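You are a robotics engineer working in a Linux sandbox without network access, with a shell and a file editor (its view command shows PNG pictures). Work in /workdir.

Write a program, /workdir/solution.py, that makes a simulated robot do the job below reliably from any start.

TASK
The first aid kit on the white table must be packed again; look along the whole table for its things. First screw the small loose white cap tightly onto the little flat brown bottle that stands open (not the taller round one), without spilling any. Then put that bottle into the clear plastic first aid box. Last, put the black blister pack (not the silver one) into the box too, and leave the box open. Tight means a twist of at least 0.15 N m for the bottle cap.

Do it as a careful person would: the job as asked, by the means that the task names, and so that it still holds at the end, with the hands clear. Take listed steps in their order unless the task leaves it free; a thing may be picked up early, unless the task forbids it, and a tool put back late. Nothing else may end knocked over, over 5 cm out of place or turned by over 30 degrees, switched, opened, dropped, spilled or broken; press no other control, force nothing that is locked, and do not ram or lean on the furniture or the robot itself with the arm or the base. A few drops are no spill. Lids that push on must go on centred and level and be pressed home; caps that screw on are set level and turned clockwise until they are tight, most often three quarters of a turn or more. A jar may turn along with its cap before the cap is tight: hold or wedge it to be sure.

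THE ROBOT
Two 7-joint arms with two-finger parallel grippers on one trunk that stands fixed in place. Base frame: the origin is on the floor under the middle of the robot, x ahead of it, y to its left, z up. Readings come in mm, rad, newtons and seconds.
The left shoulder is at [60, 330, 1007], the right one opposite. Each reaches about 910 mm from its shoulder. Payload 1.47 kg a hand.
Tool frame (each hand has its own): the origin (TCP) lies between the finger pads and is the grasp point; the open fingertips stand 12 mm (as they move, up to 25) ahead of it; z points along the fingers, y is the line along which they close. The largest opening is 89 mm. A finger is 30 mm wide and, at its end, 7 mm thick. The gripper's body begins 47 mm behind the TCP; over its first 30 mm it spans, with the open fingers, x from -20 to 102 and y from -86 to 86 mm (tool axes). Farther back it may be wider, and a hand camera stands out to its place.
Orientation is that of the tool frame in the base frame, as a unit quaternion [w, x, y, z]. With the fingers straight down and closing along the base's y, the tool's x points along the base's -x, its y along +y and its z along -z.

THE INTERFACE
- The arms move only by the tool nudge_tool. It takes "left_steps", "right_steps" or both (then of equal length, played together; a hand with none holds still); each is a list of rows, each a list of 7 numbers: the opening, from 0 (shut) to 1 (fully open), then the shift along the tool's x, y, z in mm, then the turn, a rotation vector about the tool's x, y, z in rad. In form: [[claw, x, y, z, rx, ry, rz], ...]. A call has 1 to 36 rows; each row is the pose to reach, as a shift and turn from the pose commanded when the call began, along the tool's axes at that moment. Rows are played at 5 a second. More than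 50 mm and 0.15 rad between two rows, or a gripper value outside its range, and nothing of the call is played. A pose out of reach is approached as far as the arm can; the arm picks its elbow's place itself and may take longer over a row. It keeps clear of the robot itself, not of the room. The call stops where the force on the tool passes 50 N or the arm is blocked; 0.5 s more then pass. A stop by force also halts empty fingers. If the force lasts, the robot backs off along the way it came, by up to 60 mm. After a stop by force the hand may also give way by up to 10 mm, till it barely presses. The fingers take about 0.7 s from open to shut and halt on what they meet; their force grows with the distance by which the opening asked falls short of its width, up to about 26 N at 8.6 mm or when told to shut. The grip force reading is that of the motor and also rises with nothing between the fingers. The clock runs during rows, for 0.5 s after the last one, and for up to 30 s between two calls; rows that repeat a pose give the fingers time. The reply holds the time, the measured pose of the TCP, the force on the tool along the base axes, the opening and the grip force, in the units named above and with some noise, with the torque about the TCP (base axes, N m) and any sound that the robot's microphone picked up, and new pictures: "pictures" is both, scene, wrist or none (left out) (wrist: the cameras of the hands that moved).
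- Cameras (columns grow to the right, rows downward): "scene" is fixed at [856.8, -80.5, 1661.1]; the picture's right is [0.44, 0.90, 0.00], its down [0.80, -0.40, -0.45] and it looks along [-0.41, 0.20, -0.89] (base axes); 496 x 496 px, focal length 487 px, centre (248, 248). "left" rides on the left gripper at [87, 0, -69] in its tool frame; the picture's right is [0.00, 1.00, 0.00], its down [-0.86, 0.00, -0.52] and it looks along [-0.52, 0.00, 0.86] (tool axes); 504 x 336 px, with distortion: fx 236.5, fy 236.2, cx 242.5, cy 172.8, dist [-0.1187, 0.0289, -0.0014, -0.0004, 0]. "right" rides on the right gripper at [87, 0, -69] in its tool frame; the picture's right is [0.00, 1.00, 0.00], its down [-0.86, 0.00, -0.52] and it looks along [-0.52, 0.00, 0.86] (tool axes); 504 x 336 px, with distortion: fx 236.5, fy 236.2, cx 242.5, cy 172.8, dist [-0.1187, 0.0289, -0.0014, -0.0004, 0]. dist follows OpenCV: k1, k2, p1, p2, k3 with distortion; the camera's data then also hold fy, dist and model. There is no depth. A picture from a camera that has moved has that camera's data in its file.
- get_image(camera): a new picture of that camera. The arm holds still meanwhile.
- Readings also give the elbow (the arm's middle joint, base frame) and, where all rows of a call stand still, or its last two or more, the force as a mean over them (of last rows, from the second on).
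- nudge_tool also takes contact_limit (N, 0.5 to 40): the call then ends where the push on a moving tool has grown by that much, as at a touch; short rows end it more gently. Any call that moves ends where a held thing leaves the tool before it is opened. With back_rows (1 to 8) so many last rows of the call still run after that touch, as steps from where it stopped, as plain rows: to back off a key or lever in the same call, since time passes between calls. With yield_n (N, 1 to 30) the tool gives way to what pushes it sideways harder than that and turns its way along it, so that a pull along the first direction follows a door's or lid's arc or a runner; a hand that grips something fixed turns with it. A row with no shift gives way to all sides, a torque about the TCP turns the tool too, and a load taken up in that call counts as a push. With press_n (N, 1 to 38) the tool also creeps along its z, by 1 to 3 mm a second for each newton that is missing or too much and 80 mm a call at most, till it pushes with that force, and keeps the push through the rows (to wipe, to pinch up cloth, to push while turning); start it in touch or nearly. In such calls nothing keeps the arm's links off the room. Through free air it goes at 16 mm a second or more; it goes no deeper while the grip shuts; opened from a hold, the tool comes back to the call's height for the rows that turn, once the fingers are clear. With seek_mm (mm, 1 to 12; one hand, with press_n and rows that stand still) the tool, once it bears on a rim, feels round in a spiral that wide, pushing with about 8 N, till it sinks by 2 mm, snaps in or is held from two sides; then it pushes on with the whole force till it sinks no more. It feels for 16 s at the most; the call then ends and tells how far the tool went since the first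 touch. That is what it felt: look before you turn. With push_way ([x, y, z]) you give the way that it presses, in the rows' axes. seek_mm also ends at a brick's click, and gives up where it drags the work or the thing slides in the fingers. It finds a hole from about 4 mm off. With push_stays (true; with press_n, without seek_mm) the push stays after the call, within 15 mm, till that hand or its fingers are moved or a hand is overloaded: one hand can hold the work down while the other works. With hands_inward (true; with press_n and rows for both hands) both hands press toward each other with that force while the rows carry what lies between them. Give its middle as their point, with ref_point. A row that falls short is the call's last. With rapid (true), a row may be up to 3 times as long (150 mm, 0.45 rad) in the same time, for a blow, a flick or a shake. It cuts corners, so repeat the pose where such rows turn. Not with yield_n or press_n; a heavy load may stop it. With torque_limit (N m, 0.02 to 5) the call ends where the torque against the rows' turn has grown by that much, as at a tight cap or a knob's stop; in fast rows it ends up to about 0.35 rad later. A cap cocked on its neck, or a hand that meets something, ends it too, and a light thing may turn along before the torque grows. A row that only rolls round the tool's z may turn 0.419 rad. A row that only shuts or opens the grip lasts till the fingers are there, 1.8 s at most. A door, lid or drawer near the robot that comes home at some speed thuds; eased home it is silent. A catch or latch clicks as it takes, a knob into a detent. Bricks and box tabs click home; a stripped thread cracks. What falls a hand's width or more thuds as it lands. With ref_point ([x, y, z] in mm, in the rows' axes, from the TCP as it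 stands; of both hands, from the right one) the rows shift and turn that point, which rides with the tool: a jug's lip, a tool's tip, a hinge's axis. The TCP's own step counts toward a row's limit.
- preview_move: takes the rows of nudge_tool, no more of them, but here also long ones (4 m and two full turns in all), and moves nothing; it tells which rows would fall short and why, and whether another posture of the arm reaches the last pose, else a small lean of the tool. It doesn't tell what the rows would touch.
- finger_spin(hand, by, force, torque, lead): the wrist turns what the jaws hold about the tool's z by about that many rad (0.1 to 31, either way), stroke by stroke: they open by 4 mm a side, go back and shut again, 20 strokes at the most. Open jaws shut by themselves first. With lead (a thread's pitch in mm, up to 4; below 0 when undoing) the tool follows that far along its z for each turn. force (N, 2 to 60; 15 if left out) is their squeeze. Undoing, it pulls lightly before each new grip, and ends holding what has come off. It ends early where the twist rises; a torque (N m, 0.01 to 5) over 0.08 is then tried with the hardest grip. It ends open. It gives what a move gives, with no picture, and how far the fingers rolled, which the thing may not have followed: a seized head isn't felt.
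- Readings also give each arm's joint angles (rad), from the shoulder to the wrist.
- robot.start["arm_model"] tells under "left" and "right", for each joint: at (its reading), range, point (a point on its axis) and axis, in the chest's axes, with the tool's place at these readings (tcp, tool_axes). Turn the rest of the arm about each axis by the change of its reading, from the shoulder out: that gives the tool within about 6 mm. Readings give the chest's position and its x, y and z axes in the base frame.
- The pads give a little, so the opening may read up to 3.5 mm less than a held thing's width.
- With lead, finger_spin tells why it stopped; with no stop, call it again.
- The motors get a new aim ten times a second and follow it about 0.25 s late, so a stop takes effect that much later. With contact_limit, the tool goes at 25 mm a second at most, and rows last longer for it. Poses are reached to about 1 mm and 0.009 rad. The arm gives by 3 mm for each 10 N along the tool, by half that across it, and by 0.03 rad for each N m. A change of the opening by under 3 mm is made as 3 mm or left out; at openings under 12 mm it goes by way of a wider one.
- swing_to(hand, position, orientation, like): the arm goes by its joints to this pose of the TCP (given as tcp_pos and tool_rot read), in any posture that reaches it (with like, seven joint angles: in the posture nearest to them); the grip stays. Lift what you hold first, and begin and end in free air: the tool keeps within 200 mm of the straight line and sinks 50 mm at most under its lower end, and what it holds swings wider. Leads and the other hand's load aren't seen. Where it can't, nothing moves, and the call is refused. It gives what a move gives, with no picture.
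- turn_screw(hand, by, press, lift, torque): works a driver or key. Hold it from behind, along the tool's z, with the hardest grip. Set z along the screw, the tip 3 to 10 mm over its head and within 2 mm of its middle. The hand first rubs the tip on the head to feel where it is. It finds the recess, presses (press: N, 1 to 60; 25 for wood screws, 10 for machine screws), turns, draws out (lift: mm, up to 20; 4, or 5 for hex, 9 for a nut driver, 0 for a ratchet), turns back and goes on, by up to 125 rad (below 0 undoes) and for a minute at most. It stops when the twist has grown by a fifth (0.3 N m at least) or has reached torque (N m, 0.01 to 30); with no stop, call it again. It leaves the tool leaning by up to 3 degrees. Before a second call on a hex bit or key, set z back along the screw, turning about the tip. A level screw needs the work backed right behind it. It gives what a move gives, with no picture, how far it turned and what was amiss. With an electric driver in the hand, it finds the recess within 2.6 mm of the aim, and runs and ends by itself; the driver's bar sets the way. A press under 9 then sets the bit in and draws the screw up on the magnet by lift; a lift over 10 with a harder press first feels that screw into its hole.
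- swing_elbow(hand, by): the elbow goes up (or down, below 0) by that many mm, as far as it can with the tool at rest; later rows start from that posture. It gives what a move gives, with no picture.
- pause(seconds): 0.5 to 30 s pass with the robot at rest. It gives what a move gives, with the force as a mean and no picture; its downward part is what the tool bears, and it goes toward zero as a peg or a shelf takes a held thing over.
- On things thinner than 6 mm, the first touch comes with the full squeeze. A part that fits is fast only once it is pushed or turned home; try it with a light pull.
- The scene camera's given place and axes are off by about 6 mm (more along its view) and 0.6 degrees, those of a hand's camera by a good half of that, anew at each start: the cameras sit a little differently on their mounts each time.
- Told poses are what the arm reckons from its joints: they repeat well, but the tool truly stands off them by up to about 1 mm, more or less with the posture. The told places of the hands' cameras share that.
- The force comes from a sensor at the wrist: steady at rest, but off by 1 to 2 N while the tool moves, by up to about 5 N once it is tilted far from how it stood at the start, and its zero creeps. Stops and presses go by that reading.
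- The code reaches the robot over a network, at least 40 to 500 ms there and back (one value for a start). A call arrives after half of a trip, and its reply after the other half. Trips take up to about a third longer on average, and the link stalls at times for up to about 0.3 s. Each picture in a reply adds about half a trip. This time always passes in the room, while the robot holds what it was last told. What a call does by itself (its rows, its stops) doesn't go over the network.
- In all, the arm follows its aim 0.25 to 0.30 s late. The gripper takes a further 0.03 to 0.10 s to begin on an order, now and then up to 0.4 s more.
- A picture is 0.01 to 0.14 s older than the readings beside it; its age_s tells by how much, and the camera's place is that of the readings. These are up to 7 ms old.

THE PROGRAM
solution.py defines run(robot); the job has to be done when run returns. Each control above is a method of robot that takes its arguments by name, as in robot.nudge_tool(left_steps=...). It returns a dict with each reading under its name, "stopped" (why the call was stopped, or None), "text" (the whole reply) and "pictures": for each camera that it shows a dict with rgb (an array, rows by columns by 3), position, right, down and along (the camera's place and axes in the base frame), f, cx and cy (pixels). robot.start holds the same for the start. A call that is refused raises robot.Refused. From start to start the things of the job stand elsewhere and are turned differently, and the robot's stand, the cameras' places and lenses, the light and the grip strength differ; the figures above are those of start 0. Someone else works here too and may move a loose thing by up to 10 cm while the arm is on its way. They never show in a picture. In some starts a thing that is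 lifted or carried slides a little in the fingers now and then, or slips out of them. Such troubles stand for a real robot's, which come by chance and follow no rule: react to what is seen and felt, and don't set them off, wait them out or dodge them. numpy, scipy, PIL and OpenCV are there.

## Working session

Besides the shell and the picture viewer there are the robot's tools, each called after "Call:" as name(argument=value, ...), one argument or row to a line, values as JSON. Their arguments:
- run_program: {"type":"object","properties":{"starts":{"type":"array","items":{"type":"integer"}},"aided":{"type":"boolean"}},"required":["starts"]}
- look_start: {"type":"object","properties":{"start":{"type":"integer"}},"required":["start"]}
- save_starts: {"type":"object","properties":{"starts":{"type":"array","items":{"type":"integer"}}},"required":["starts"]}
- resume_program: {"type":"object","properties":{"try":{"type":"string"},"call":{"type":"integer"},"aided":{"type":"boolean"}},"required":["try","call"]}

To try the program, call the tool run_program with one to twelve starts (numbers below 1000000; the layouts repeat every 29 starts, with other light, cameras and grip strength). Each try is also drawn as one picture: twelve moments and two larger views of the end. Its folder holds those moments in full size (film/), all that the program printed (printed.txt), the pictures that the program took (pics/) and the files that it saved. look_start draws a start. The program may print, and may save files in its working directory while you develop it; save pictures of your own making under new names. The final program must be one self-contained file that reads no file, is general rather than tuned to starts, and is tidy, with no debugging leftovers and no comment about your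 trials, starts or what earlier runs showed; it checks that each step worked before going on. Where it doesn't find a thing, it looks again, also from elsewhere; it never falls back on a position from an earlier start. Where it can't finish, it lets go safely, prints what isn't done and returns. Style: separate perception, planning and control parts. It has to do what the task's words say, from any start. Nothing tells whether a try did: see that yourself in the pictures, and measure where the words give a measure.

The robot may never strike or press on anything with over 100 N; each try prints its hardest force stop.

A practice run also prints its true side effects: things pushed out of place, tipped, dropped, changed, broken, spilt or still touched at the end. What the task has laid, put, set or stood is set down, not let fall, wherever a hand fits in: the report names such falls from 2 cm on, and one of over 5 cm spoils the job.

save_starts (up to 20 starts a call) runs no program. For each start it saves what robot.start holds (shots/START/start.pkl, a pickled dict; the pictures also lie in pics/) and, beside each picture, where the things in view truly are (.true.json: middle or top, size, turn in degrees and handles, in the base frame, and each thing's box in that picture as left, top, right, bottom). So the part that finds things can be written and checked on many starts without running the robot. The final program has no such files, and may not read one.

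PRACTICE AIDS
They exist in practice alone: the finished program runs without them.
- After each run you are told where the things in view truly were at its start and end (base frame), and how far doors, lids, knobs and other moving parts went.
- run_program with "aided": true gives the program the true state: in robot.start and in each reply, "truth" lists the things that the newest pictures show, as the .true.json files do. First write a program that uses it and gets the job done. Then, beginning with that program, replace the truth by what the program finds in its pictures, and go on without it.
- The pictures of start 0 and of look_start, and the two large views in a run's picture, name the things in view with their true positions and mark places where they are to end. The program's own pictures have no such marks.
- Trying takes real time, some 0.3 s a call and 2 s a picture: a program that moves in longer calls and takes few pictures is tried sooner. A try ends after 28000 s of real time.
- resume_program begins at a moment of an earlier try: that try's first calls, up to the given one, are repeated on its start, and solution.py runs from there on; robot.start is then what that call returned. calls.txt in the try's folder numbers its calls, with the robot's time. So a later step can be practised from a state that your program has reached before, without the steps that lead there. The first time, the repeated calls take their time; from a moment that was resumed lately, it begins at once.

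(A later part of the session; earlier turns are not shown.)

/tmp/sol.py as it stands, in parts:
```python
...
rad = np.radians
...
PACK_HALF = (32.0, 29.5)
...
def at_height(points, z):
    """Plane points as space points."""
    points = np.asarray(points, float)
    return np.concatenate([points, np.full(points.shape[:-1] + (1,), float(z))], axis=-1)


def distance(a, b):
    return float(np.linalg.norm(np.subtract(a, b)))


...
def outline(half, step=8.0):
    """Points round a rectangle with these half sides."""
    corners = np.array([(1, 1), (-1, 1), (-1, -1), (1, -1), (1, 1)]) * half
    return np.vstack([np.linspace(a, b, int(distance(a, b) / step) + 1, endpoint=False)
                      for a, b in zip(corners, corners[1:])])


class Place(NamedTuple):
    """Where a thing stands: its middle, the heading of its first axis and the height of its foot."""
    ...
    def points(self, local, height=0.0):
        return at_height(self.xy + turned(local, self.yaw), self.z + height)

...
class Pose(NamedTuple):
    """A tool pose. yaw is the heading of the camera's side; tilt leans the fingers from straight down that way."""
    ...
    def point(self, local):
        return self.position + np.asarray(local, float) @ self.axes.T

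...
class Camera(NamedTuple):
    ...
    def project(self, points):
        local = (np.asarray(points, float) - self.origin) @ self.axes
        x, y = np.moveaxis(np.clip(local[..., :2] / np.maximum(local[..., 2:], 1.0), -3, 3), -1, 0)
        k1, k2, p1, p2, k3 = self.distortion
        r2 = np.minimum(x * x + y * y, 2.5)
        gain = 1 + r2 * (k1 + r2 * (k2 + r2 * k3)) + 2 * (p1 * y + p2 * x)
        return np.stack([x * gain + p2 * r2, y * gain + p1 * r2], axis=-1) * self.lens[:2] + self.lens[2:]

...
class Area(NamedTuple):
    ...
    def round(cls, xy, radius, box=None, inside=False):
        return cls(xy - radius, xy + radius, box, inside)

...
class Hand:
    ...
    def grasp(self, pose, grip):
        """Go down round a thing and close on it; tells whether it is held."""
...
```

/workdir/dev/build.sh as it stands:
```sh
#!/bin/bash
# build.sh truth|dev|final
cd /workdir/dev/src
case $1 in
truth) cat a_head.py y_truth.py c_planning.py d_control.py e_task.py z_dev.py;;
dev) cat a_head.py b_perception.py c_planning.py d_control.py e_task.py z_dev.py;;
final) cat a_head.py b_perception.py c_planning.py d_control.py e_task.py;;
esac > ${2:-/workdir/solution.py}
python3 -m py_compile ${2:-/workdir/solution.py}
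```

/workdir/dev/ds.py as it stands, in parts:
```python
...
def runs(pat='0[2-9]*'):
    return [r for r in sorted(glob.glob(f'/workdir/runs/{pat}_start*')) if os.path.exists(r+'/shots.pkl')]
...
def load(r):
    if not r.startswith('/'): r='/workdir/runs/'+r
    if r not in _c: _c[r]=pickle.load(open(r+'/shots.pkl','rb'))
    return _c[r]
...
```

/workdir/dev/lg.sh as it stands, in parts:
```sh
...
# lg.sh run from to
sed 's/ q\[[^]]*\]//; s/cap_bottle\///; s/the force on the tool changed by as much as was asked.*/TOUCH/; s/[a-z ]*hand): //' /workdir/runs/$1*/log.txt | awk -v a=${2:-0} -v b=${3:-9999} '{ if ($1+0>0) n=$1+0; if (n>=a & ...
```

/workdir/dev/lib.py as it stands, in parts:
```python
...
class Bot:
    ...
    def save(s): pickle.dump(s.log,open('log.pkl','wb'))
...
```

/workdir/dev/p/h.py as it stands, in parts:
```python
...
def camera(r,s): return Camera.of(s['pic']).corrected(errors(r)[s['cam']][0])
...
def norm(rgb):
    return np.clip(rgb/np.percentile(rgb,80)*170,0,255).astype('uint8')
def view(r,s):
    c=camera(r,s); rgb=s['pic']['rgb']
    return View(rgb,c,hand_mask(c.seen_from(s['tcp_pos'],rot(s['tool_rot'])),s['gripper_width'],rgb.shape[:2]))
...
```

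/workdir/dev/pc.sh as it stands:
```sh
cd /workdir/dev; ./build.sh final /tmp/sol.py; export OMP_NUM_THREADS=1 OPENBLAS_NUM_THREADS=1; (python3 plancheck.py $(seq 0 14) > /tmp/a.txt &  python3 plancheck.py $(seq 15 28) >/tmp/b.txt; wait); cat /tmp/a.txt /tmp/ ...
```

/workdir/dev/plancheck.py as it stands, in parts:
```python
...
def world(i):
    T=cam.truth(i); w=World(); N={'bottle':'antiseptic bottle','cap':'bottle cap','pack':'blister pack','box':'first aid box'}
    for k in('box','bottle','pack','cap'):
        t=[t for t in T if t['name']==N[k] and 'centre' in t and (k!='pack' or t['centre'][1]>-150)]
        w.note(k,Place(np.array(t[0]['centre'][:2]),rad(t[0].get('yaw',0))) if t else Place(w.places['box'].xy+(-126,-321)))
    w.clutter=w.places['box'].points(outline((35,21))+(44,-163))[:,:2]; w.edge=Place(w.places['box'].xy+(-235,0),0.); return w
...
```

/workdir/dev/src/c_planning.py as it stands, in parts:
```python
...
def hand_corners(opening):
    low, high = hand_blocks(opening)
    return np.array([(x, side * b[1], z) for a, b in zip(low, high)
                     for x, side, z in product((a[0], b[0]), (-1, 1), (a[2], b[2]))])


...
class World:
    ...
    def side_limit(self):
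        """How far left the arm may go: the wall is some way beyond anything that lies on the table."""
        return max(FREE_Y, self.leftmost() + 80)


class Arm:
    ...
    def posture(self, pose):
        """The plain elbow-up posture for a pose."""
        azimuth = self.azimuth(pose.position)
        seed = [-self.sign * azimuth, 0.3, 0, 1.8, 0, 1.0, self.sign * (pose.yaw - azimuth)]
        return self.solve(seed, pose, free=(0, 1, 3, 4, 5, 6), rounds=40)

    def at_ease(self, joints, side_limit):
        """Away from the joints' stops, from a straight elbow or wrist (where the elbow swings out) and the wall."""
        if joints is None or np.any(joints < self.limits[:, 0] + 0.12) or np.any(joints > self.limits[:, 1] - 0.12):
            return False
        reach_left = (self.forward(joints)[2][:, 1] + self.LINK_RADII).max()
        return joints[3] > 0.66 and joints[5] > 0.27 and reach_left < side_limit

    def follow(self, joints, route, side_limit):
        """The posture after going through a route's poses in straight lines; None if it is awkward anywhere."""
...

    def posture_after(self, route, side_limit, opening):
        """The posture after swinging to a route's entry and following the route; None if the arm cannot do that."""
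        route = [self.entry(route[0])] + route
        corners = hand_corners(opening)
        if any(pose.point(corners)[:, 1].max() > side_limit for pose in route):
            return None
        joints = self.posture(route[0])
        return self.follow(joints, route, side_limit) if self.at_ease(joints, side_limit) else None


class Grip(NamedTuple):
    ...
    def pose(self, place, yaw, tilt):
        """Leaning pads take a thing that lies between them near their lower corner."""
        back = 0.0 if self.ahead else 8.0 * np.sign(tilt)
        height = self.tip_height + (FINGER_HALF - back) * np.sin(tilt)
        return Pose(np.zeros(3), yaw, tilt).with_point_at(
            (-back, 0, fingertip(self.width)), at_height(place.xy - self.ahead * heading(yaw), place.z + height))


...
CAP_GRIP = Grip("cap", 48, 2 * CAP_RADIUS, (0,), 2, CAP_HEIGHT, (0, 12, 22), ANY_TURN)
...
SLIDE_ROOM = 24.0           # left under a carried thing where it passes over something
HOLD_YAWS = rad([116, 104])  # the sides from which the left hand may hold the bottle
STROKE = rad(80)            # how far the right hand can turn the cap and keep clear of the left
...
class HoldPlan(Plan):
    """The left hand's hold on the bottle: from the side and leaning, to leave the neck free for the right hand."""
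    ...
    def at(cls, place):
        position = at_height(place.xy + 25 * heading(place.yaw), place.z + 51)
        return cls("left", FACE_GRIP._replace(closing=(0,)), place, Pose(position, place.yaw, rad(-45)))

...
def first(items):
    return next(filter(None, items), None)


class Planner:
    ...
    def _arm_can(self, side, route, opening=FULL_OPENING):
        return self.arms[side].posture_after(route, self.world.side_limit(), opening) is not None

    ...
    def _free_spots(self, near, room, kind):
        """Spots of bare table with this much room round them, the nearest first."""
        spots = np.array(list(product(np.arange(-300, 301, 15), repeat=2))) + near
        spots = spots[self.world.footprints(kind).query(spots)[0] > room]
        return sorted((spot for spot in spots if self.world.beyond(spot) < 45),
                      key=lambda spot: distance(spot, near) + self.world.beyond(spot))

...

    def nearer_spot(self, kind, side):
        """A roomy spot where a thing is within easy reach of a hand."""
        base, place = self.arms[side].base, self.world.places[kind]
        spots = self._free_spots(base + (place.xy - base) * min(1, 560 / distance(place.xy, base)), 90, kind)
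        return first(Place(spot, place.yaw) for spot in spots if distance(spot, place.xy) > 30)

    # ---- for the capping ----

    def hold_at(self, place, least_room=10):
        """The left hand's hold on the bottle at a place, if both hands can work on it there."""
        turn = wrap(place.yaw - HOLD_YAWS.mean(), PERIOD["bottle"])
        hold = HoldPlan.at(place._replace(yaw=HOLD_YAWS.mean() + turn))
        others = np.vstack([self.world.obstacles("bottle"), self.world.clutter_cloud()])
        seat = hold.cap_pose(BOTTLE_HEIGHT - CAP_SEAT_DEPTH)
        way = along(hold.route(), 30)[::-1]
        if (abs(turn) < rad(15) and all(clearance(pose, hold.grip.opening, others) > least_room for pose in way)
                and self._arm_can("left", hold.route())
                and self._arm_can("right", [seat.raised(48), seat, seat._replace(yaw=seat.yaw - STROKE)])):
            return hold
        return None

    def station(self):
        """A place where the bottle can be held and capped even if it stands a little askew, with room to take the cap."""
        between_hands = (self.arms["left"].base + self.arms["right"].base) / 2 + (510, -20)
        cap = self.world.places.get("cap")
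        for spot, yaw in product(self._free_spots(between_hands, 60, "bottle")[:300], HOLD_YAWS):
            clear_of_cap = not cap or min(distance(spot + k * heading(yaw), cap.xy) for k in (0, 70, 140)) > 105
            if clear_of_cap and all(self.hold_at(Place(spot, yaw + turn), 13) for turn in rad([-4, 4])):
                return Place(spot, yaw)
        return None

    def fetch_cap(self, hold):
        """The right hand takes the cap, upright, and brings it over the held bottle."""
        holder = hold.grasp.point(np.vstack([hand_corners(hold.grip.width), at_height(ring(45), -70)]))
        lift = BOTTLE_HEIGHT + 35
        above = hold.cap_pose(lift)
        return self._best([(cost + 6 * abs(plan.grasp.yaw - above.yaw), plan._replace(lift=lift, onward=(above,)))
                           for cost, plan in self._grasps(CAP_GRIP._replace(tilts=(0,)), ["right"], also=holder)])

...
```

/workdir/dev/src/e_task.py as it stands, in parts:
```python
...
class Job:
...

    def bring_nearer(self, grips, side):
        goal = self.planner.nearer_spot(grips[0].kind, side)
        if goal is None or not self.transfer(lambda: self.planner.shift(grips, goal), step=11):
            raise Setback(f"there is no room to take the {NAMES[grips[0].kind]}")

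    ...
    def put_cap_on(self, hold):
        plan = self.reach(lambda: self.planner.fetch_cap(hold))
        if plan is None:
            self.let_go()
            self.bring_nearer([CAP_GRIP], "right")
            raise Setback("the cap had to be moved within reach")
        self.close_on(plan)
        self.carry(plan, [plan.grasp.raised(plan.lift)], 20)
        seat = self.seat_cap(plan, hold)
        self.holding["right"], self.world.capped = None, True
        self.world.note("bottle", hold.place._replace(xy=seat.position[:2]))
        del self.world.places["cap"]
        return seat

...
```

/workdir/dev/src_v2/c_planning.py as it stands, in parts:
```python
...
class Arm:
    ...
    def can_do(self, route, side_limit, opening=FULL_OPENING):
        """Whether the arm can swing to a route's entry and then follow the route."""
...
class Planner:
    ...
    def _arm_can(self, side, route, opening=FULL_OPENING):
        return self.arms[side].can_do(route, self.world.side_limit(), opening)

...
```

```bash
cd /workdir/dev; python3 - <<'EOF'
def sub(f,a,b,n=1):
    s=open(f).read(); assert s.count(a)>=1,(f,a); assert n!=1 or s.count(a)==1,(f,a,s.count(a)); open(f,'w').write(s.replace(a,b))
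P='src/c_planning.py'; T='src/e_task.py'
sub(P,'''    def posture_after(self, route, side_limit, opening):
        """The posture after swinging to a route's entry and following the route; None if the arm cannot do that."""
        route = [self.entry(route[0])] + route
        corners = hand_corners(opening)
        if any(pose.point(corners)[:, 1].max() > side_limit for pose in route):
            return None
        joints = self.posture(route[0])
        return self.follow(joints, route, side_limit) if self.at_ease(joints, side_limit) else None
''','''    def can_do(self, route, side_limit, opening):
        """Whether the arm can swing to a route's entry and then follow the route."""
        route = [self.entry(route[0])] + route
        corners = hand_corners(opening)
        if any(pose.point(corners)[:, 1].max() > side_limit for pose in route):
            return False
        joints = self.posture(route[0])
        return self.at_ease(joints, side_limit) and self.follow(joints, route, side_limit) is not None
''')
sub(P,"return self.arms[side].posture_after(route, self.world.side_limit(), opening) is not None","return self.arms[side].can_do(route, self.world.side_limit(), opening)")
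sub(P,"HOLD_YAWS = rad([116, 104])  # the sides from which the left hand may hold the bottle","HOLD_YAWS = rad([116, 108, 88])     # the sides from which the left hand may hold the bottle")
sub(P,"if (abs(turn) < rad(15) and all","if (abs(turn) < rad(24) and all")
s=open(P).read(); a=s.index("    def station(self"); b=s.index("    def fetch_cap(self")
open(P,'w').write(s[:a]+'''    def beside(self, hold, xy, spare=15.0):
        """Whether the right hand can come down at a spot while the left one holds the bottle, with its wrist out behind."""
        entry, wrist = self.arms["right"].entry(Pose(at_height(xy, 0), 0.0)).position, hold.grasp.point((0, 0, -247))
        return (distance(xy, hold.place.xy) > 60 + 3 * spare
                and min(distance(xy, wrist[:2]), distance(entry[:2], wrist[:2])) > 220 + spare)

    def station(self):
        """A place where the bottle can be held and capped even if it stands a little askew, beside the cap if possible."""
        between_hands = (self.arms["left"].base + self.arms["right"].base) / 2 + (510, -20)
        places = [Place(spot, yaw) for spot in self._free_spots(between_hands, 60, "bottle")[:300] for yaw in HOLD_YAWS]
        if "cap" in self.world.places:
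            places.sort(key=lambda place: not self.beside(HoldPlan.at(place), self.world.places["cap"].xy))
        return first(place for place in places
                     if all(self.hold_at(place._replace(yaw=place.yaw + turn), 13) for turn in rad([-4, 4])))

'''+s[b:])
sub(P,'''        """The right hand takes the cap, upright, and brings it over the held bottle."""
''','''        """The right hand takes the cap, upright, and brings it over the held bottle."""
        if not self.beside(hold, self.world.places["cap"].xy, spare=0.0):
            return None
''')
sub(P,'''    def nearer_spot(self, kind, side):
        """A roomy spot where a thing is within easy reach of a hand."""
''','''    def nearer_spot(self, kind, side, hold=None):
        """A roomy spot where a thing is within easy reach of a hand, also while the other one holds the bottle."""
''')
sub(P,'''        return first(Place(spot, place.yaw) for spot in spots if distance(spot, place.xy) > 30)
''','''        return first(Place(spot, place.yaw) for spot in spots
                     if distance(spot, place.xy) > 30 and (hold is None or self.beside(hold, spot)))
''')
sub(T,'''    def bring_nearer(self, grips, side):
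        goal = self.planner.nearer_spot(grips[0].kind, side)
''','''    def bring_nearer(self, grips, side, hold=None):
        goal = self.planner.nearer_spot(grips[0].kind, side, hold)
''')
sub(T,'''self.bring_nearer([CAP_GRIP], "right")''','''self.bring_nearer([CAP_GRIP], "right", hold)''')
EOF
./pc.sh | cut -c1-100
```

```text
0 (736,211) W (585,-5) | r w28/34 y77 t0>y116 n2 | cap True | B l w28/34 y-64 t12>y1 n5 4s (38,-74) 
1 (686,261) W (540,55) | r w28/34 y58 t0>y116 n2 | cap True | B l w28/34 y-64 t0>y1 n5 4s (38,-74) 3
2 (736,211) W (555,-20) | l w28/34 y-73 t0>y-64 n2 | cap True | B l w28/34 y-64 t12>y1 n5 3s (38,-74
3 (736,211) W (555,-20) | r w28/34 y59 t0>y116 n3 | cap True | B l w28/34 y-64 t12>y1 n5 4s (38,-74)
4 (636,211) W (495,-5) | r w52/34 y15 t12>y26 n3 | cap True | B l w28/34 y-64 t0>y1 n5 4s (38,-74) 3
5 (686,211) W (540,-5) | l w28/34 y-26 t0>y-64 n2 | cap True | B l w28/34 y-64 t0>y1 n5 4s (38,-74) 
6 (736,211) W (585,-5) | r w28/34 y52 t0>y116 n2 | cap True | B l w28/34 y-64 t12>y1 n5 4s (38,-74) 
7 (686,211) W (540,-5) | r w28/34 y53 t0>y116 n3 | cap True | B l w28/34 y-64 t0>y1 n5 4s (38,-74) 3
8 (786,211) W (570,-20) | l w28/34 y52 t0>y116 n2 | cap True | B l w28/44 y-64 t22>y1 n5 3s (38,-74)
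9 (536,211) W (660,-35) | r w28/34 y-13 t0>y-92 n2 | cap True | B l w28/34 y-92 t0>y-179 n5 4s (38,-
10 (786,261) W (570,-5) | r w28/34 y63 t0>y116 n2 | cap True | B l w28/44 y-64 t22>y1 n5 3s (38,-74)
11 (736,211) W (555,-20) | l w28/34 y-108 t0>y-64 n2 | cap True | B l w28/34 y-64 t12>y1 n5 4s (38,-
12 (636,211) W (495,-5) | l w52/34 y2 t0>y26 n3 | cap True | B l w28/34 y-64 t0>y1 n5 4s (38,-74) 3 
13 (736,211) W (570,-5) | r w28/34 y31 t0>y116 n2 | cap True | B l w28/34 y-64 t12>y1 n5 4s (38,-74)
14 (786,211) W (570,-20) | r w28/34 y69 t0>y116 n3 | cap True | B l w28/44 y-64 t22>y1 n5 3s (38,-74
15 (736,211) W (570,-5) | l w28/34 y-52 t0>y-64 n2 | cap True | B l w28/34 y-64 t12>y1 n5 4s (38,-74
16 (786,211) W (585,-20) | l w28/34 y-59 t22>y-64 n2 | cap True | B l w28/44 y-64 t22>y1 n5 3s (38,-
17 (786,211) W (585,-20) | l w28/34 y34 t0>y116 n2 | cap True | B l w28/44 y-64 t22>y1 n5 3s (38,-74
18 (686,211) W (540,-5) | l w28/34 y38 t0>y116 n2 | cap True | B l w28/34 y-64 t0>y1 n5 4s (38,-74) 
19 (736,211) W (585,-5) | r w28/34 y-36 t0>y-64 n3 | cap True | B l w28/34 y-64 t12>y1 n5 4s (38,-74
20 (736,261) W (570,40) | l w52/34 y19 t0>y26 n2 | cap True | B l w28/34 y-64 t12>y1 n5 4s (38,-74) 
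21 (736,211) W (585,-5) | r w28/34 y60 t30>y116 n3 | cap True | B l w28/34 y-64 t12>y1 n5 4s (38,-74
22 (686,211) W (540,-5) | l w28/34 y19 t0>y-64 n2 | cap True | B l w28/34 y-64 t0>y1 n5 4s (38,-74) 
23 (736,211) W (600,-5) | r w28/34 y-70 t0>y-64 n3 | cap True | B l w28/34 y-64 t12>y1 n5 4s (38,-74
24 (736,261) W (570,40) | l w28/34 y24 t0>y-64 n2 | cap True | B l w28/34 y-64 t12>y1 n5 4s (38,-74)
25 (736,211) W (570,-5) | l w28/34 y-1 t0>y-64 n2 | cap True | B l w28/34 y-64 t12>y1 n5 4s (38,-74)
26 (686,211) W (540,-5) | l w28/34 y4 t0>y-64 n2 | cap True | B l w28/34 y-64 t0>y1 n5 4s (38,-74) 3
27 (736,211) W (570,-5) | l w28/34 y-21 t0>y-64 n2 | cap True | B l w28/34 y-64 t12>y1 n5 4s (38,-74
28 (686,211) W (540,-5) | r w28/34 y25 t0>y-64 n3 | cap True | B l w28/34 y-64 t0>y1 n5 4s (38,-74) 
```

```bash
cd /workdir/dev; ./build.sh dev; echo ok
```

```text
ok
```

Call:
run_program(
  starts=[38,67],
  aided=true,
)

```text
start 38: the program ran to its end; ended at 327 s after 175 calls; force stops 0; side effects: none; picture: runs/034_start38/film.png
truly, at the start (base frame, mm): antiseptic bottle middle [632.0, -173.0, 773.0], turned -13.0 degrees; first aid box middle [536.0, 211.0, 770.0], turned 1.0 degrees; blister pack middle [363.0, 403.0, 732.0], turned 61.0 degrees; hand gel pump bottle pump middle [362.0, -625.0, 928.0], slid to -0.0 (shut 0.0, open 13.0); lid middle [360.0, -720.0, 940.0], turned 100.0 degrees; lid middle [455.0, -590.0, 859.0], turned 80.0 degrees; hand gel pump bottle middle [360.0, -615.0, 818.0], turned 100.0 degrees; water bottle middle [360.0, -720.0, 836.0], turned 100.0 degrees; surgical tape roll middle [489.0, 130.0, 757.0], turned 90.0 degrees; gauze bandage middle [494.0, 217.0, 751.0]; medicine bottle middle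 [455.0, -590.0, 798.0], turned 80.0 degrees; first aid lid middle [536.0, 210.0, 736.0], turned -179.0 degrees; cotton wool roll middle [537.0, 288.0, 753.0]; rubber stamp middle [350.0, -525.0, 769.0], turned 80.0 degrees; crepe bandage middle [580.0, 48.0, 750.0]; tumbler middle [450.0, -700.0, 776.0], turned 0.0 degrees
truly, at the end (base frame, mm): antiseptic bottle middle [576.0, 137.0, 779.0], turned -179.0 degrees; first aid box middle [536.0, 211.0, 770.0], turned 1.0 degrees; blister pack middle [557.0, 211.0, 738.0], turned 91.0 degrees; cotton wool roll middle [537.0, 288.0, 753.0]; contents list middle [385.0, -345.0, 731.0], its own corners [[338.0, -422.0, 730.0], [443.0, -415.0, 730.0], [432.0, -268.0, 730.0], [328.0, -275.0, 731.0]], 100% lying open; gauze bandage middle [494.0, 217.0, 751.0]; blister pack middle [495.0, -310.0, 732.0], turned 14.0 degrees; Monday lid middle [572.0, -322.0, 754.0], turned to -0.0 degrees (shut 0.0, open 125.0); tweezer arm middle [507.0, -391.0, 735.0], turned to -0.0 degrees (shut 0.0, open 2.0); bottle cap middle [576.0, 137.0, 819.0], turned -85.0 degrees; tweezers middle [500.0, -390.0, 732.0], turned 84.0 degrees; lid middle [455.0, -590.0, 859.0], turned 80.0 degrees; Tuesday lid middle [598.0, -321.0, 754.0], turned to -0.0 degrees (shut 0.0, open 125.0); first aid lid middle [536.0, 210.0, 736.0], turned -179.0 degrees; hand gel pump bottle pump middle [362.0, -625.0, 928.0], slid to -0.0 (shut 0.0, open 13.0); surgical tape roll middle [489.0, 130.0, 757.0], turned 90.0 degrees
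truly, parts that move: hand gel pump bottle pump slides from 0 (shut) to 13 (open) mm: -0 at the start, -0 to -0 on the way, -0 at the end; Monday lid turns from 0 (shut) to 125 (open) degrees: -0 at the start, -0 to -0 on the way, -0 at the end; tweezer arm turns from 0 (shut) to 2 (open) degrees: -0 at the start, -0 to -0 on the way, -0 at the end; Tuesday lid turns from 0 (shut) to 125 (open) degrees: -0 at the start, -0 to -0 on the way, -0 at the end; Wednesday lid turns from 0 (shut) to 125 (open) degrees: -0 at the start, -0 to -0 on the way, -0 at the end; Saturday lid turns from 0 (shut) to 125 (open) degrees: -0 at the start, -0 to -0 on the way, -0 at the end; Sunday lid turns from 0 (shut) to 125 (open) degrees: -0 at the start, -0 to -0 on the way, -0 at the end; Friday lid turns from 0 (shut) to 125 (open) degrees: -0 at the start, -0 to -0 on the way, -0 at the end
The cap is tight: 0.23 N m after 351 degrees.
The kit is packed.

start 67: the program ran to its end; ended at 353 s after 193 calls; force stops 1, the hardest at 50 N; side effects: none; picture: runs/034_start67/film.png
truly, at the start (base frame, mm): antiseptic bottle middle [632.0, -173.0, 773.0], turned -13.0 degrees; first aid box middle [536.0, 211.0, 770.0], turned 1.0 degrees; blister pack middle [363.0, 403.0, 732.0], turned 61.0 degrees; hand gel pump bottle pump middle [362.0, -625.0, 928.0], slid to -0.0 (shut 0.0, open 13.0); lid middle [360.0, -720.0, 940.0], turned 100.0 degrees; lid middle [455.0, -590.0, 859.0], turned 80.0 degrees; hand gel pump bottle middle [360.0, -615.0, 818.0], turned 100.0 degrees; surgical tape roll middle [489.0, 130.0, 757.0], turned 90.0 degrees; water bottle middle [360.0, -720.0, 836.0], turned 100.0 degrees; gauze bandage middle [494.0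, 217.0, 751.0]; medicine bottle middle [455.0, -590.0, 798.0], turned 80.0 degrees; first aid lid middle [536.0, 210.0, 736.0], turned -179.0 degrees; crepe bandage middle [580.0, 48.0, 750.0]; rubber stamp middle [350.0, -525.0, 769.0], turned 80.0 degrees; cotton wool roll middle [537.0, 288.0, 753.0]; tumbler middle [450.0, -700.0, 776.0], turned 0.0 degrees
truly, at the end (base frame, mm): antiseptic bottle middle [574.0, 136.0, 779.0], turned -179.0 degrees; first aid box middle [536.0, 211.0, 770.0], turned 1.0 degrees; blister pack middle [309.0, 71.0, 732.0], turned 91.0 degrees; cotton wool roll middle [537.0, 288.0, 753.0]; contents list middle [385.0, -345.0, 731.0], its own corners [[338.0, -422.0, 730.0], [443.0, -415.0, 730.0], [432.0, -268.0, 730.0], [328.0, -275.0, 731.0]], 100% lying open; blister pack middle [495.0, -310.0, 732.0], turned 14.0 degrees; gauze bandage middle [494.0, 217.0, 751.0]; Monday lid middle [572.0, -322.0, 754.0], turned to -0.0 degrees (shut 0.0, open 125.0); tweezer arm middle [507.0, -391.0, 735.0], turned to -0.0 degrees (shut 0.0, open 2.0); bottle cap middle [574.0, 136.0, 819.0], turned -86.0 degrees; tweezers middle [500.0, -390.0, 732.0], turned 84.0 degrees; lid middle [455.0, -590.0, 859.0], turned 80.0 degrees; Tuesday lid middle [598.0, -321.0, 754.0], turned to -0.0 degrees (shut 0.0, open 125.0); first aid lid middle [536.0, 210.0, 736.0], turned -179.0 degrees; hand gel pump bottle pump middle [362.0, -625.0, 928.0], slid to -0.0 (shut 0.0, open 13.0); Wednesday lid middle [624.0, -320.0, 754.0], turned to -0.0 degrees (shut 0.0, open 125.0)
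truly, parts that move: hand gel pump bottle pump slides from 0 (shut) to 13 (open) mm: -0 at the start, -0 to -0 on the way, -0 at the end; Monday lid turns from 0 (shut) to 125 (open) degrees: -0 at the start, -0 to -0 on the way, -0 at the end; tweezer arm turns from 0 (shut) to 2 (open) degrees: -0 at the start, -0 to -0 on the way, -0 at the end; Tuesday lid turns from 0 (shut) to 125 (open) degrees: -0 at the start, -0 to -0 on the way, -0 at the end; Wednesday lid turns from 0 (shut) to 125 (open) degrees: -0 at the start, -0 to -0 on the way, -0 at the end; Saturday lid turns from 0 (shut) to 125 (open) degrees: -0 at the start, -0 to -0 on the way, -0 at the end; Sunday lid turns from 0 (shut) to 125 (open) degrees: -0 at the start, -0 to -0 on the way, -0 at the end; Friday lid turns from 0 (shut) to 125 (open) degrees: -0 at the start, -0 to -0 on the way, -0 at the end
The cap is tight: 0.25 N m after 353 degrees.
Attempt 1: the sliding was stopped: stopped in row 5 (left hand): the force on the tool passed its limit at 50 N (the readings are from after the stop); the commanded pose is now the measured one.
The kit is packed.
```

```bash
cd /workdir/dev; sed 's/persist\///; s/stow_pack\///; s/the force on the tool changed by as much as was asked.*/TOUCH/' ../runs/034_start67/log.txt | awk '{ if ($1+0>0) n=$1+0; if (n>=112) print }' | grep -v " pic " | cut -c1-230
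```

```text
112 226.8 l stow_bottle/inspect_box/travel/move [465.5,249.6,900.2] y-0 t25 F[0.1,0.5,0.5] Tz-0.05 w88.8/0.1 q[0.2,-0.3,0.0,2.7,-0.2,0.3,0.4] e334  
114 229.1 l stow_bottle/inspect_box/move [466.8,170.8,899.8] y0 t25 F[0.0,0.4,0.6] Tz-0.04 w88.8/0.1 q[0.1,-0.2,0.3,2.6,-0.3,0.3,0.7] e318  
    # locate box  [535.6, 209.7, 0.8] ERR [-0.4, -1.3, -0.2] 0.1s
    # locate bottle in [574.9, 134.9, 1.2] ERR [0.9, -1.1, 0.2] 0.5s
116 232.0 l let_go/park/withdraw/move [470.7,168.5,980.7] y0 t25 F[-0.1,0.5,0.5] Tz-0.05 w88.8/0.0 q[0.2,-0.4,0.2,2.5,-0.2,0.6,0.6] e332  
117 233.6 l let_go/park/swing [430.2,320.2,1019.8] y0 t0 F[-0.1,0.1,0.4] Tz0.01 w88.8/0.0 q[0.0,-0.4,-0.0,2.3,0.0,1.3,0.0] e332  
118 236.3 l feel_edge/travel/swing [350.2,-0.4,980.3] y1 t-0 F[-0.3,0.4,0.3] Tz0.0 w88.8/0.2 q[0.8,-0.1,0.0,2.1,0.0,1.1,0.9] e313  
119 238.8 l feel_edge/travel/move [272.6,85.9,879.5] y1 t0 F[-0.1,0.4,0.5] Tz-0.01 w23.7/0.0 q[0.8,-0.4,0.1,2.7,0.0,0.8,0.9] e370  
120 240.2 l feel_edge/move [272.2,86.7,767.1] y1 t-0 F[0.0,0.1,0.3] Tz0.0 w23.7/0.0 q[0.8,-0.0,0.1,2.8,0.0,0.4,0.9] e296  
121 243.1 l feel_edge/move [272.1,86.4,739.2] y1 t-0 F[-0.1,0.1,0.3] Tz0.0 w23.7/0.1 q[0.8,0.1,0.1,2.8,-0.0,0.3,0.9] e272  
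122 247.1 l feel_edge [286.7,87.1,738.9] y1 t-0 F[-0.7,0.0,0.4] Tz-0.02 w23.7/0.3 q[0.8,0.1,0.1,2.7,-0.0,0.3,0.8] e269 t hand): TOUCH
123 248.2 l feel_edge/move [272.7,87.2,738.8] y1 t-0 F[-0.2,0.3,0.4] Tz-0.01 w23.7/0.0 q[0.8,0.1,0.1,2.8,-0.0,0.3,0.9] e272  
124 250.1 l slide_pack_to_edge/reach/travel/withdraw/move [272.3,87.0,879.9] y1 t0 F[-0.1,0.4,0.3] Tz0.0 w23.7/0.2 q[0.8,-0.4,0.1,2.7,0.0,0.8,0.8] e368  
125 251.8 l slide_pack_to_edge/reach/travel/withdraw/move [349.5,-2.1,979.9] y1 t0 F[-0.1,0.3,0.4] Tz-0.01 w23.7/0.1 q[0.7,-0.1,0.1,2.1,0.0,1.1,0.9] e311  
126 253.6 l slide_pack_to_edge/reach/travel/swing [490.3,305.7,980.1] y15 t-0 F[-0.2,0.4,0.5] Tz-0.01 w23.7/0.1 q[0.1,-0.1,-0.0,2.2,0.0,1.1,0.3] e330  
127 255.5 l slide_pack_to_edge/reach/travel/move [367.3,398.0,880.0] y15 t0 F[-0.2,0.3,0.5] Tz0.0 w23.7/0.1 q[-0.1,-0.4,-0.2,2.7,-0.1,0.8,0.1] e335  
    # locate pack  [362.1, 402.7, 60.6] ERR [-0.9, -0.3, -0.4] 0.1s
129 257.9 l slide_pack_to_edge/reach/move [369.5,399.2,767.8] y16 t0 F[-0.3,0.3,0.5] Tz-0.01 w23.7/0.2 q[-0.0,-0.0,-0.2,2.8,-0.0,0.4,0.1] e341  
    # locate pack  None TRUE [359.0, 329.0, 732.0] 0.1s
131 260.3 l slide_pack_to_edge/reach/move [369.8,398.4,880.1] y16 t0 F[-0.2,0.4,0.4] Tz0.0 w23.7/0.0 q[-0.1,-0.4,-0.2,2.7,-0.1,0.8,0.1] e335  
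    # locate pack  None TRUE [359.0, 329.0, 732.0] 0.1s
133 262.6 l slide_pack_to_edge/reach/look_and_adjust/withdraw/move [489.8,304.6,979.8] y16 t0 F[-0.2,0.3,0.3] Tz-0.01 w23.7/0.1 q[0.1,-0.1,-0.0,2.2,0.0,1.1,0.3] e329  
    # locate pack  [356.9, 328.0, 61.8] ERR [-2.1, -1.0, -0.2] 0.1s
135 264.5 l slide_pack_to_edge/reach/travel/swing [500.3,305.0,980.2] y32 t0 F[-0.2,0.6,0.7] Tz-0.01 w23.7/0.0 q[0.0,-0.1,0.0,2.1,0.0,1.1,0.6] e328  
136 266.1 l slide_pack_to_edge/reach/travel/move [363.7,324.5,880.1] y31 t0 F[-0.2,0.4,0.3] Tz-0.01 w23.7/0.0 q[0.0,-0.5,-0.0,2.7,-0.0,0.9,0.6] e333  
    # locate pack  [358.3, 328.2, 61.7] ERR [-0.7, -0.8, -0.3] 0.1s
138 268.5 l slide_pack_to_edge/reach/move [365.1,324.8,767.8] y32 t-0 F[-0.1,0.3,0.5] Tz0.0 w23.7/0.1 q[0.0,-0.1,-0.0,2.8,0.0,0.4,0.6] e330  
    # locate pack  None TRUE [359.0, 329.0, 732.0] 0.1s
140 270.9 l slide_pack_to_edge/reach/move [365.1,324.4,880.3] y32 t0 F[0.0,0.5,0.5] Tz-0.01 w23.7/0.1 q[0.0,-0.4,-0.0,2.7,-0.0,0.9,0.6] e332  
    # locate pack  [358.3, 328.1, 61.7] ERR [-0.7, -0.9, -0.3] 0.1s
142 273.3 l slide_pack_to_edge/reach/move [365.6,324.2,767.1] y32 t-0 F[-0.3,0.4,0.5] Tz0.0 w23.7/0.0 q[0.0,-0.1,0.0,2.8,0.0,0.4,0.6] e329  
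143 275.9 l slide_pack_to_edge/drag/feel_down [366.3,324.3,759.7] y32 t-0 F[0.0,0.4,1.1] Tz-0.01 w23.7/0.1 q[0.0,-0.0,0.0,2.8,0.0,0.3,0.6] e329 t hand): TOUCH
144 283.7 l slide_pack_to_edge/drag [351.3,108.3,759.5] y56 t0 F[0.1,1.4,3.7] Tz-0.02 w23.7/0.0 q[0.4,0.1,0.3,2.6,-0.1,0.4,1.7] e287  
145 286.0 l slide_pack_to_edge/drag [350.8,72.6,759.7] y61 t-0 F[-0.3,1.3,3.4] Tz-0.01 w23.7/0.7 q[0.4,0.2,0.3,2.5,-0.1,0.4,1.9] e275  
146 288.3 l slide_pack_to_edge/move [350.3,73.8,878.9] y61 t-0 F[-0.1,0.5,0.5] Tz-0.01 w23.7/0.1 q[0.4,-0.2,0.3,2.5,0.1,0.8,1.7] e314  
    # locate pack  [334.2, 98.7, 86.7] ERR [-0.8, -1.3, -0.3] 0.1s
148 290.2 l slide_pack_to_edge/reach/travel/withdraw/move [389.9,38.6,980.2] y61 t-0 F[0.1,0.5,0.6] Tz-0.01 w23.7/0.1 q[0.4,-0.1,0.3,2.1,0.0,1.1,1.8] e309  
149 292.9 l slide_pack_to_edge/reach/travel/swing [400.2,50.1,980.5] y-33 t0 F[-0.2,0.5,0.5] Tz0.0 w23.7/0.2 q[0.6,-0.1,0.1,2.1,0.0,1.1,0.1] e314  
150 294.3 l slide_pack_to_edge/reach/travel/move [341.9,99.1,879.7] y-33 t0 F[-0.2,0.2,0.5] Tz0.0 w23.7/0.0 q[0.7,-0.2,0.0,2.6,0.0,0.8,0.1] e339  
    # locate pack  [333.8, 100.0, 86.6] ERR [-1.2, 0.0, -0.4] 0.1s
152 296.7 l slide_pack_to_edge/reach/move [341.6,99.3,767.8] y-34 t0 F[-0.1,0.5,0.7] Tz0.0 w23.7/0.1 q[0.7,0.1,0.0,2.6,-0.0,0.4,0.1] e282  
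    # locate pack  [332.4, 97.4, 176.4] ERR [-2.6, -2.6, 89.4] 0.1s
154 299.7 l slide_pack_to_edge/drag/feel_down [342.3,99.4,759.7] y-34 t-0 F[-0.2,0.5,1.0] Tz-0.01 w23.7/0.2 q[0.7,0.1,0.0,2.6,-0.0,0.4,0.1] e277 t hand): TOUCH
155 302.0 l slide_pack_to_edge/drag [315.2,83.0,759.6] y-29 t0 F[-0.2,0.2,5.3] Tz0.01 w23.7/0.0 q[0.7,0.1,0.0,2.7,-0.0,0.4,0.3] e277  
156 304.3 l slide_pack_to_edge/move [315.5,84.0,878.7] y-29 t0 F[0.0,0.5,0.8] Tz-0.01 w23.7/0.1 q[0.7,-0.3,0.1,2.6,0.0,0.8,0.3] e344  
    # locate pack  [309.9, 84.8, 91.0] ERR [-1.1, -0.2, 0.0] 0.1s
158 306.2 l slide_pack_to_edge/reach/travel/withdraw/move [377.2,24.1,980.2] y-29 t0 F[-0.3,0.4,0.6] Tz-0.01 w23.7/0.0 q[0.7,-0.1,0.1,2.1,0.0,1.1,0.3] e314  
159 307.4 l slide_pack_to_edge/reach/travel/swing [379.2,26.3,980.1] y-44 t0 F[-0.2,0.6,0.6] Tz0.0 w23.7/0.1 q[0.7,-0.1,0.1,2.1,0.0,1.1,-0.0] e314  
160 308.8 l slide_pack_to_edge/reach/travel/move [317.2,85.3,879.7] y-44 t-0 F[-0.2,0.5,0.8] Tz0.0 w23.7/0.1 q[0.8,-0.3,0.0,2.6,-0.0,0.8,-0.0] e347  
    # locate pack  [309.8, 85.0, 91.0] ERR [-1.2, -0.0, 0.0] 0.1s
162 311.2 l slide_pack_to_edge/reach/move [317.3,85.7,767.9] y-44 t-0 F[0.0,0.5,0.8] Tz0.0 w23.7/0.0 q[0.7,0.1,0.0,2.7,0.0,0.4,-0.0] e282  
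    # locate pack  [308.3, 82.1, 180.9] ERR [-2.7, -2.9, 89.9] 0.1s
164 314.3 l slide_pack_to_edge/drag/feel_down [317.4,85.4,759.6] y-44 t-0 F[-0.1,0.3,1.2] Tz-0.01 w23.7/0.0 q[0.7,0.1,0.0,2.7,-0.0,0.4,0.0] e277 t hand): TOUCH
165 315.9 l slide_pack_to_edge/drag [315.3,70.4,759.9] y-44 t-0 F[-0.4,0.4,0.8] Tz0.0 w23.7/0.0 q[0.8,0.1,0.0,2.6,-0.0,0.4,0.0] e271  hand): the force on the tool passed its limit at 50 N (the readings are  
    # PRINT Attempt 1: the sliding was stopped: stopped in row 5 (left hand): the force on the tool passed its limit at 50 N (the readings are from after the stop); the commanded pose is now the measured one.
166 317.4 l let_go/set_fingers [315.4,70.5,760.0] y-44 t-0 F[-0.2,0.3,0.5] Tz-0.01 w45.5/0.1 q[0.8,0.1,0.0,2.6,-0.0,0.4,0.0] e271  
167 318.4 l let_go/park/withdraw/move [317.9,85.0,767.9] y-44 t-0 F[-0.3,0.2,0.5] Tz-0.01 w45.5/0.0 q[0.7,0.1,0.0,2.7,-0.0,0.4,0.0] e282  
168 319.9 l let_go/park/withdraw/move [317.8,85.8,879.7] y-44 t0 F[-0.2,0.5,0.3] Tz0.0 w45.5/0.0 q[0.7,-0.3,0.0,2.6,0.0,0.8,-0.0] e346  
169 321.3 l let_go/park/withdraw/move [379.7,26.1,980.3] y-44 t0 F[-0.3,0.3,0.3] Tz-0.01 w45.5/0.1 q[0.7,-0.1,0.0,2.1,0.0,1.1,-0.0] e314  
170 323.1 l let_go/park/swing [430.0,320.4,1019.6] y0 t0 F[-0.3,0.3,0.5] Tz-0.01 w45.5/0.0 q[0.0,-0.4,-0.0,2.3,-0.0,1.3,0.0] e332  
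171 324.8 l survey/swing [700.4,199.4,1000.4] y0 t25 F[0.1,0.3,1.1] Tz-0.02 w45.5/0.0 q[0.2,0.3,0.0,1.7,-0.1,0.7,0.3] e300  
172 326.6 l survey/set_fingers [700.6,199.9,999.8] y0 t25 F[0.0,0.7,0.7] Tz-0.05 w88.8/0.1 q[0.2,0.3,0.0,1.7,-0.2,0.7,0.3] e300  
174 328.3 l survey/swing [559.7,249.9,1000.2] y0 t25 F[-0.1,0.4,0.8] Tz-0.03 w88.8/0.1 q[0.2,-0.2,-0.0,2.3,-0.1,0.6,0.3] e330  
176 329.9 l survey/swing [449.8,279.8,999.9] y0 t25 F[0.0,0.4,1.0] Tz-0.05 w88.8/0.1 q[0.1,-0.6,0.0,2.6,-0.1,0.7,0.2] e347  
178 331.6 l survey/park/swing [430.1,319.8,1019.9] y0 t0 F[-0.2,0.2,0.5] Tz0.0 w88.8/0.1 q[0.0,-0.4,0.0,2.3,0.0,1.3,0.0] e331  
179 334.0 r survey/swing [699.4,-160.8,1001.0] y-0 t25 F[0.0,-0.3,0.0] Tz0.03 w44.9/0.0 q[0.3,0.3,0.0,1.7,-0.2,0.7,0.4] e-289  
180 336.3 r survey/set_fingers [700.2,-159.9,999.7] y-0 t25 F[-0.2,-0.3,-0.2] Tz0.04 w88.8/0.0 q[0.3,0.3,0.0,1.6,-0.2,0.7,0.4] e-288  
182 338.2 r survey/swing [559.8,-200.0,1000.4] y-0 t25 F[0.1,-0.3,-0.1] Tz0.03 w88.8/0.0 q[0.3,-0.1,0.0,2.2,-0.2,0.6,0.4] e-326  
184 339.6 r survey/swing [449.7,-129.9,1000.4] y-0 t25 F[0.2,-0.3,0.3] Tz0.03 w88.8/0.0 q[0.6,-0.4,-0.0,2.5,-0.4,0.7,0.8] e-362  
186 341.5 r survey/park/swing [430.2,-320.2,1020.1] y-0 t-0 F[0.5,0.1,-0.4] Tz-0.01 w88.8/0.1 q[0.0,-0.4,-0.0,2.2,0.0,1.3,0.0] e-332  
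    # locate box  [536.0, 210.1, 1.0] ERR [-0.0, -0.9, -0.0] 0.9s
    # locate pack  None TRUE [309.0, 71.0, 732.0] 2.0s
    # locate pack in [493.1, 284.3, 90.3] ERR [184.1, 213.3, -0.7] 0.5s
187 346.6 l inspect_box/travel/swing [492.1,244.3,979.7] y0 t25 F[0.1,0.8,0.5] Tz-0.05 w88.8/0.1 q[0.2,-0.4,0.0,2.5,-0.2,0.6,0.4] e342  
188 347.8 l inspect_box/travel/move [465.6,250.7,900.1] y0 t25 F[-0.1,0.7,0.7] Tz-0.05 w88.8/0.0 q[0.2,-0.3,0.0,2.7,-0.2,0.3,0.4] e334  
190 349.3 l inspect_box/move [466.4,169.9,900.2] y-0 t25 F[0.0,0.6,0.7] Tz-0.05 w88.8/0.0 q[0.1,-0.2,0.3,2.6,-0.3,0.3,0.7] e319  
    # locate box  [535.6, 209.9, 0.8] ERR [-0.4, -1.1, -0.2] 0.1s
    # locate bottle in [574.6, 135.3, 0.7] ERR [0.6, -0.7, -0.3] 0.6s
    # locate pack in [518.1, 289.0, 90.7] ERR [209.1, 218.0, -0.3] 0.2s
192 351.6 l let_go/park/withdraw/move [469.2,169.0,980.6] y-0 t25 F[-0.2,0.6,0.5] Tz-0.05 w88.8/0.1 q[0.2,-0.4,0.2,2.5,-0.2,0.6,0.5] e333  
193 353.2 l let_go/park/swing [430.2,319.9,1020.7] y-0 t0 F[-0.3,0.3,0.7] Tz0.0 w88.8/0.1 q[0.0,-0.4,-0.0,2.2,-0.0,1.3,0.0] e332  
    # PRINT The kit is packed.
```

View /workdir/runs/034_start67/film.png

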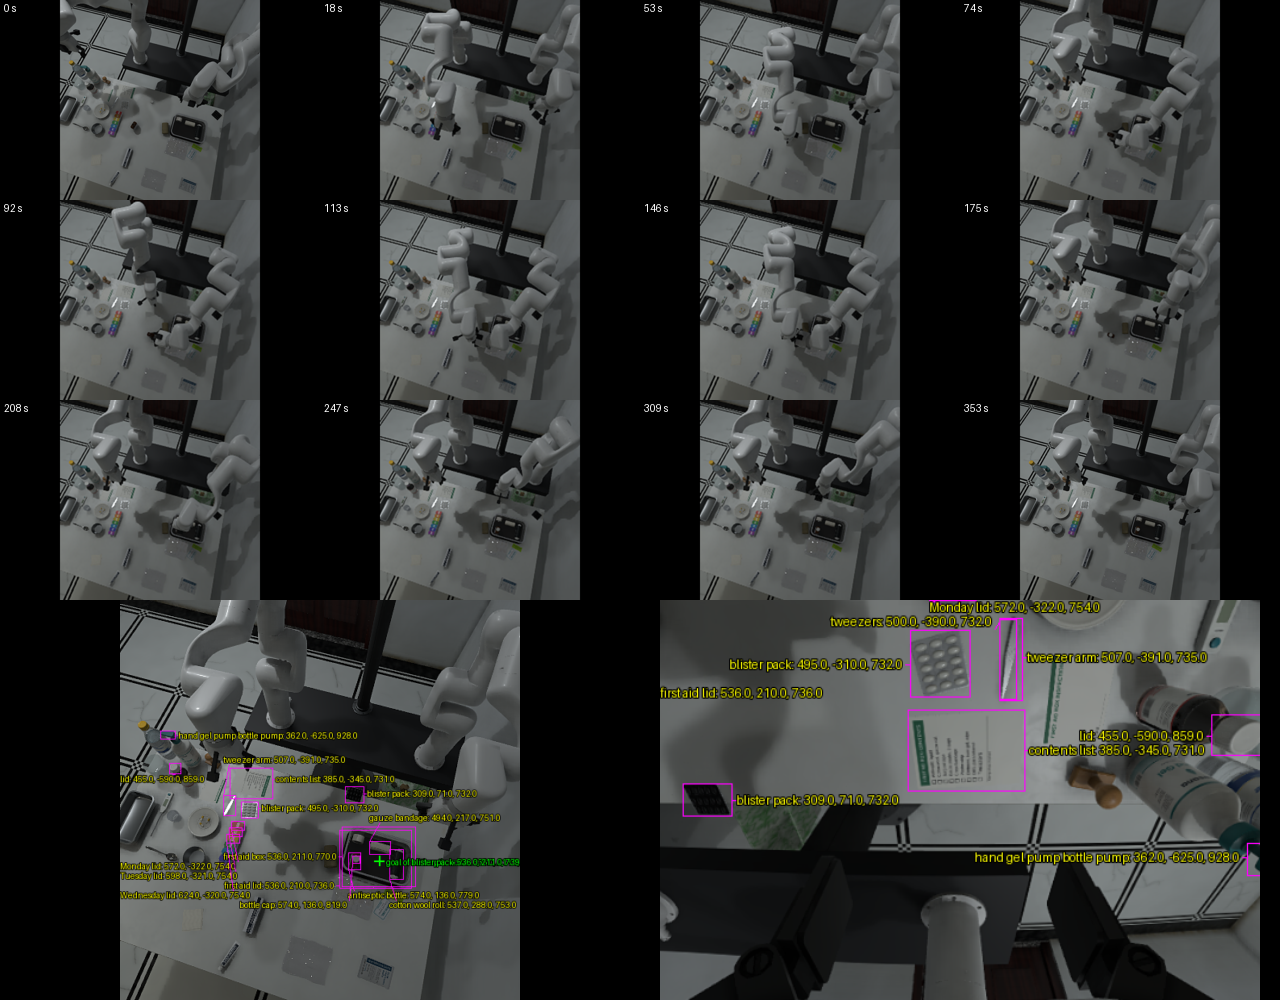

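```bash
cd /workdir/dev; cat ds.py; cat > /tmp/q.py <<'EOF'
exec(open('/workdir/dev/p/h.py').read())
from PIL import Image
r=[x for x in ds.runs() if '034_start67' in x][0]; S=ds.load(r)['shots']
ims=[]
for s in S:
    if s['n'] in(177,185,189,191,163,161):
        im=norm(s['pic']['rgb']).copy(); v=view(r,s)
        for p,c in((Place(np.array([518.1,289.]),rad(90.7),735.5),(255,0,0)),(Place(np.array([309,71.]),rad(91),730),(0,255,0))):
            for u in v.camera.project(p.points(outline(PACK_HALF,16),2)): cv2.circle(im,tuple(np.round(u).astype(int).tolist()),1,c,-1)
        ims.append(im)
Image.fromarray(np.vstack([np.hstack(ims[k:k+2]) for k in(0,2,4)])).save('/workdir/v/a.png')
EOF
python3 /tmp/q.py
```

```text
import pickle,glob,numpy as np,cv2,os,re
def runs(pat='0[2-9]*'):
    return [r for r in sorted(glob.glob(f'/workdir/runs/{pat}_start*')) if os.path.exists(r+'/shots.pkl')]
_c={}
def load(r):
    if not r.startswith('/'): r='/workdir/runs/'+r
    if r not in _c: _c[r]=pickle.load(open(r+'/shots.pkl','rb'))
    return _c[r]
def sheet(imgs,path='/workdir/v/a.png',cols=3,gain=1.,labels=None):
    h=max(i.shape[0] for i in imgs); w=max(i.shape[1] for i in imgs); out=np.zeros((h*-(-len(imgs)//cols),w*cols,3),'uint8')
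    for k,i in enumerate(imgs):
        if i.ndim==2: i=np.dstack([i]*3)
        i=np.clip(i*gain,0,255).astype('uint8').copy()
        if labels: cv2.putText(i,str(labels[k]),(3,12),0,.42,(255,255,0),1)
        out[k//cols*h:k//cols*h+i.shape[0],k%cols*w:k%cols*w+i.shape[1]]=i
    cv2.imwrite(path,out[...,::-1])
```

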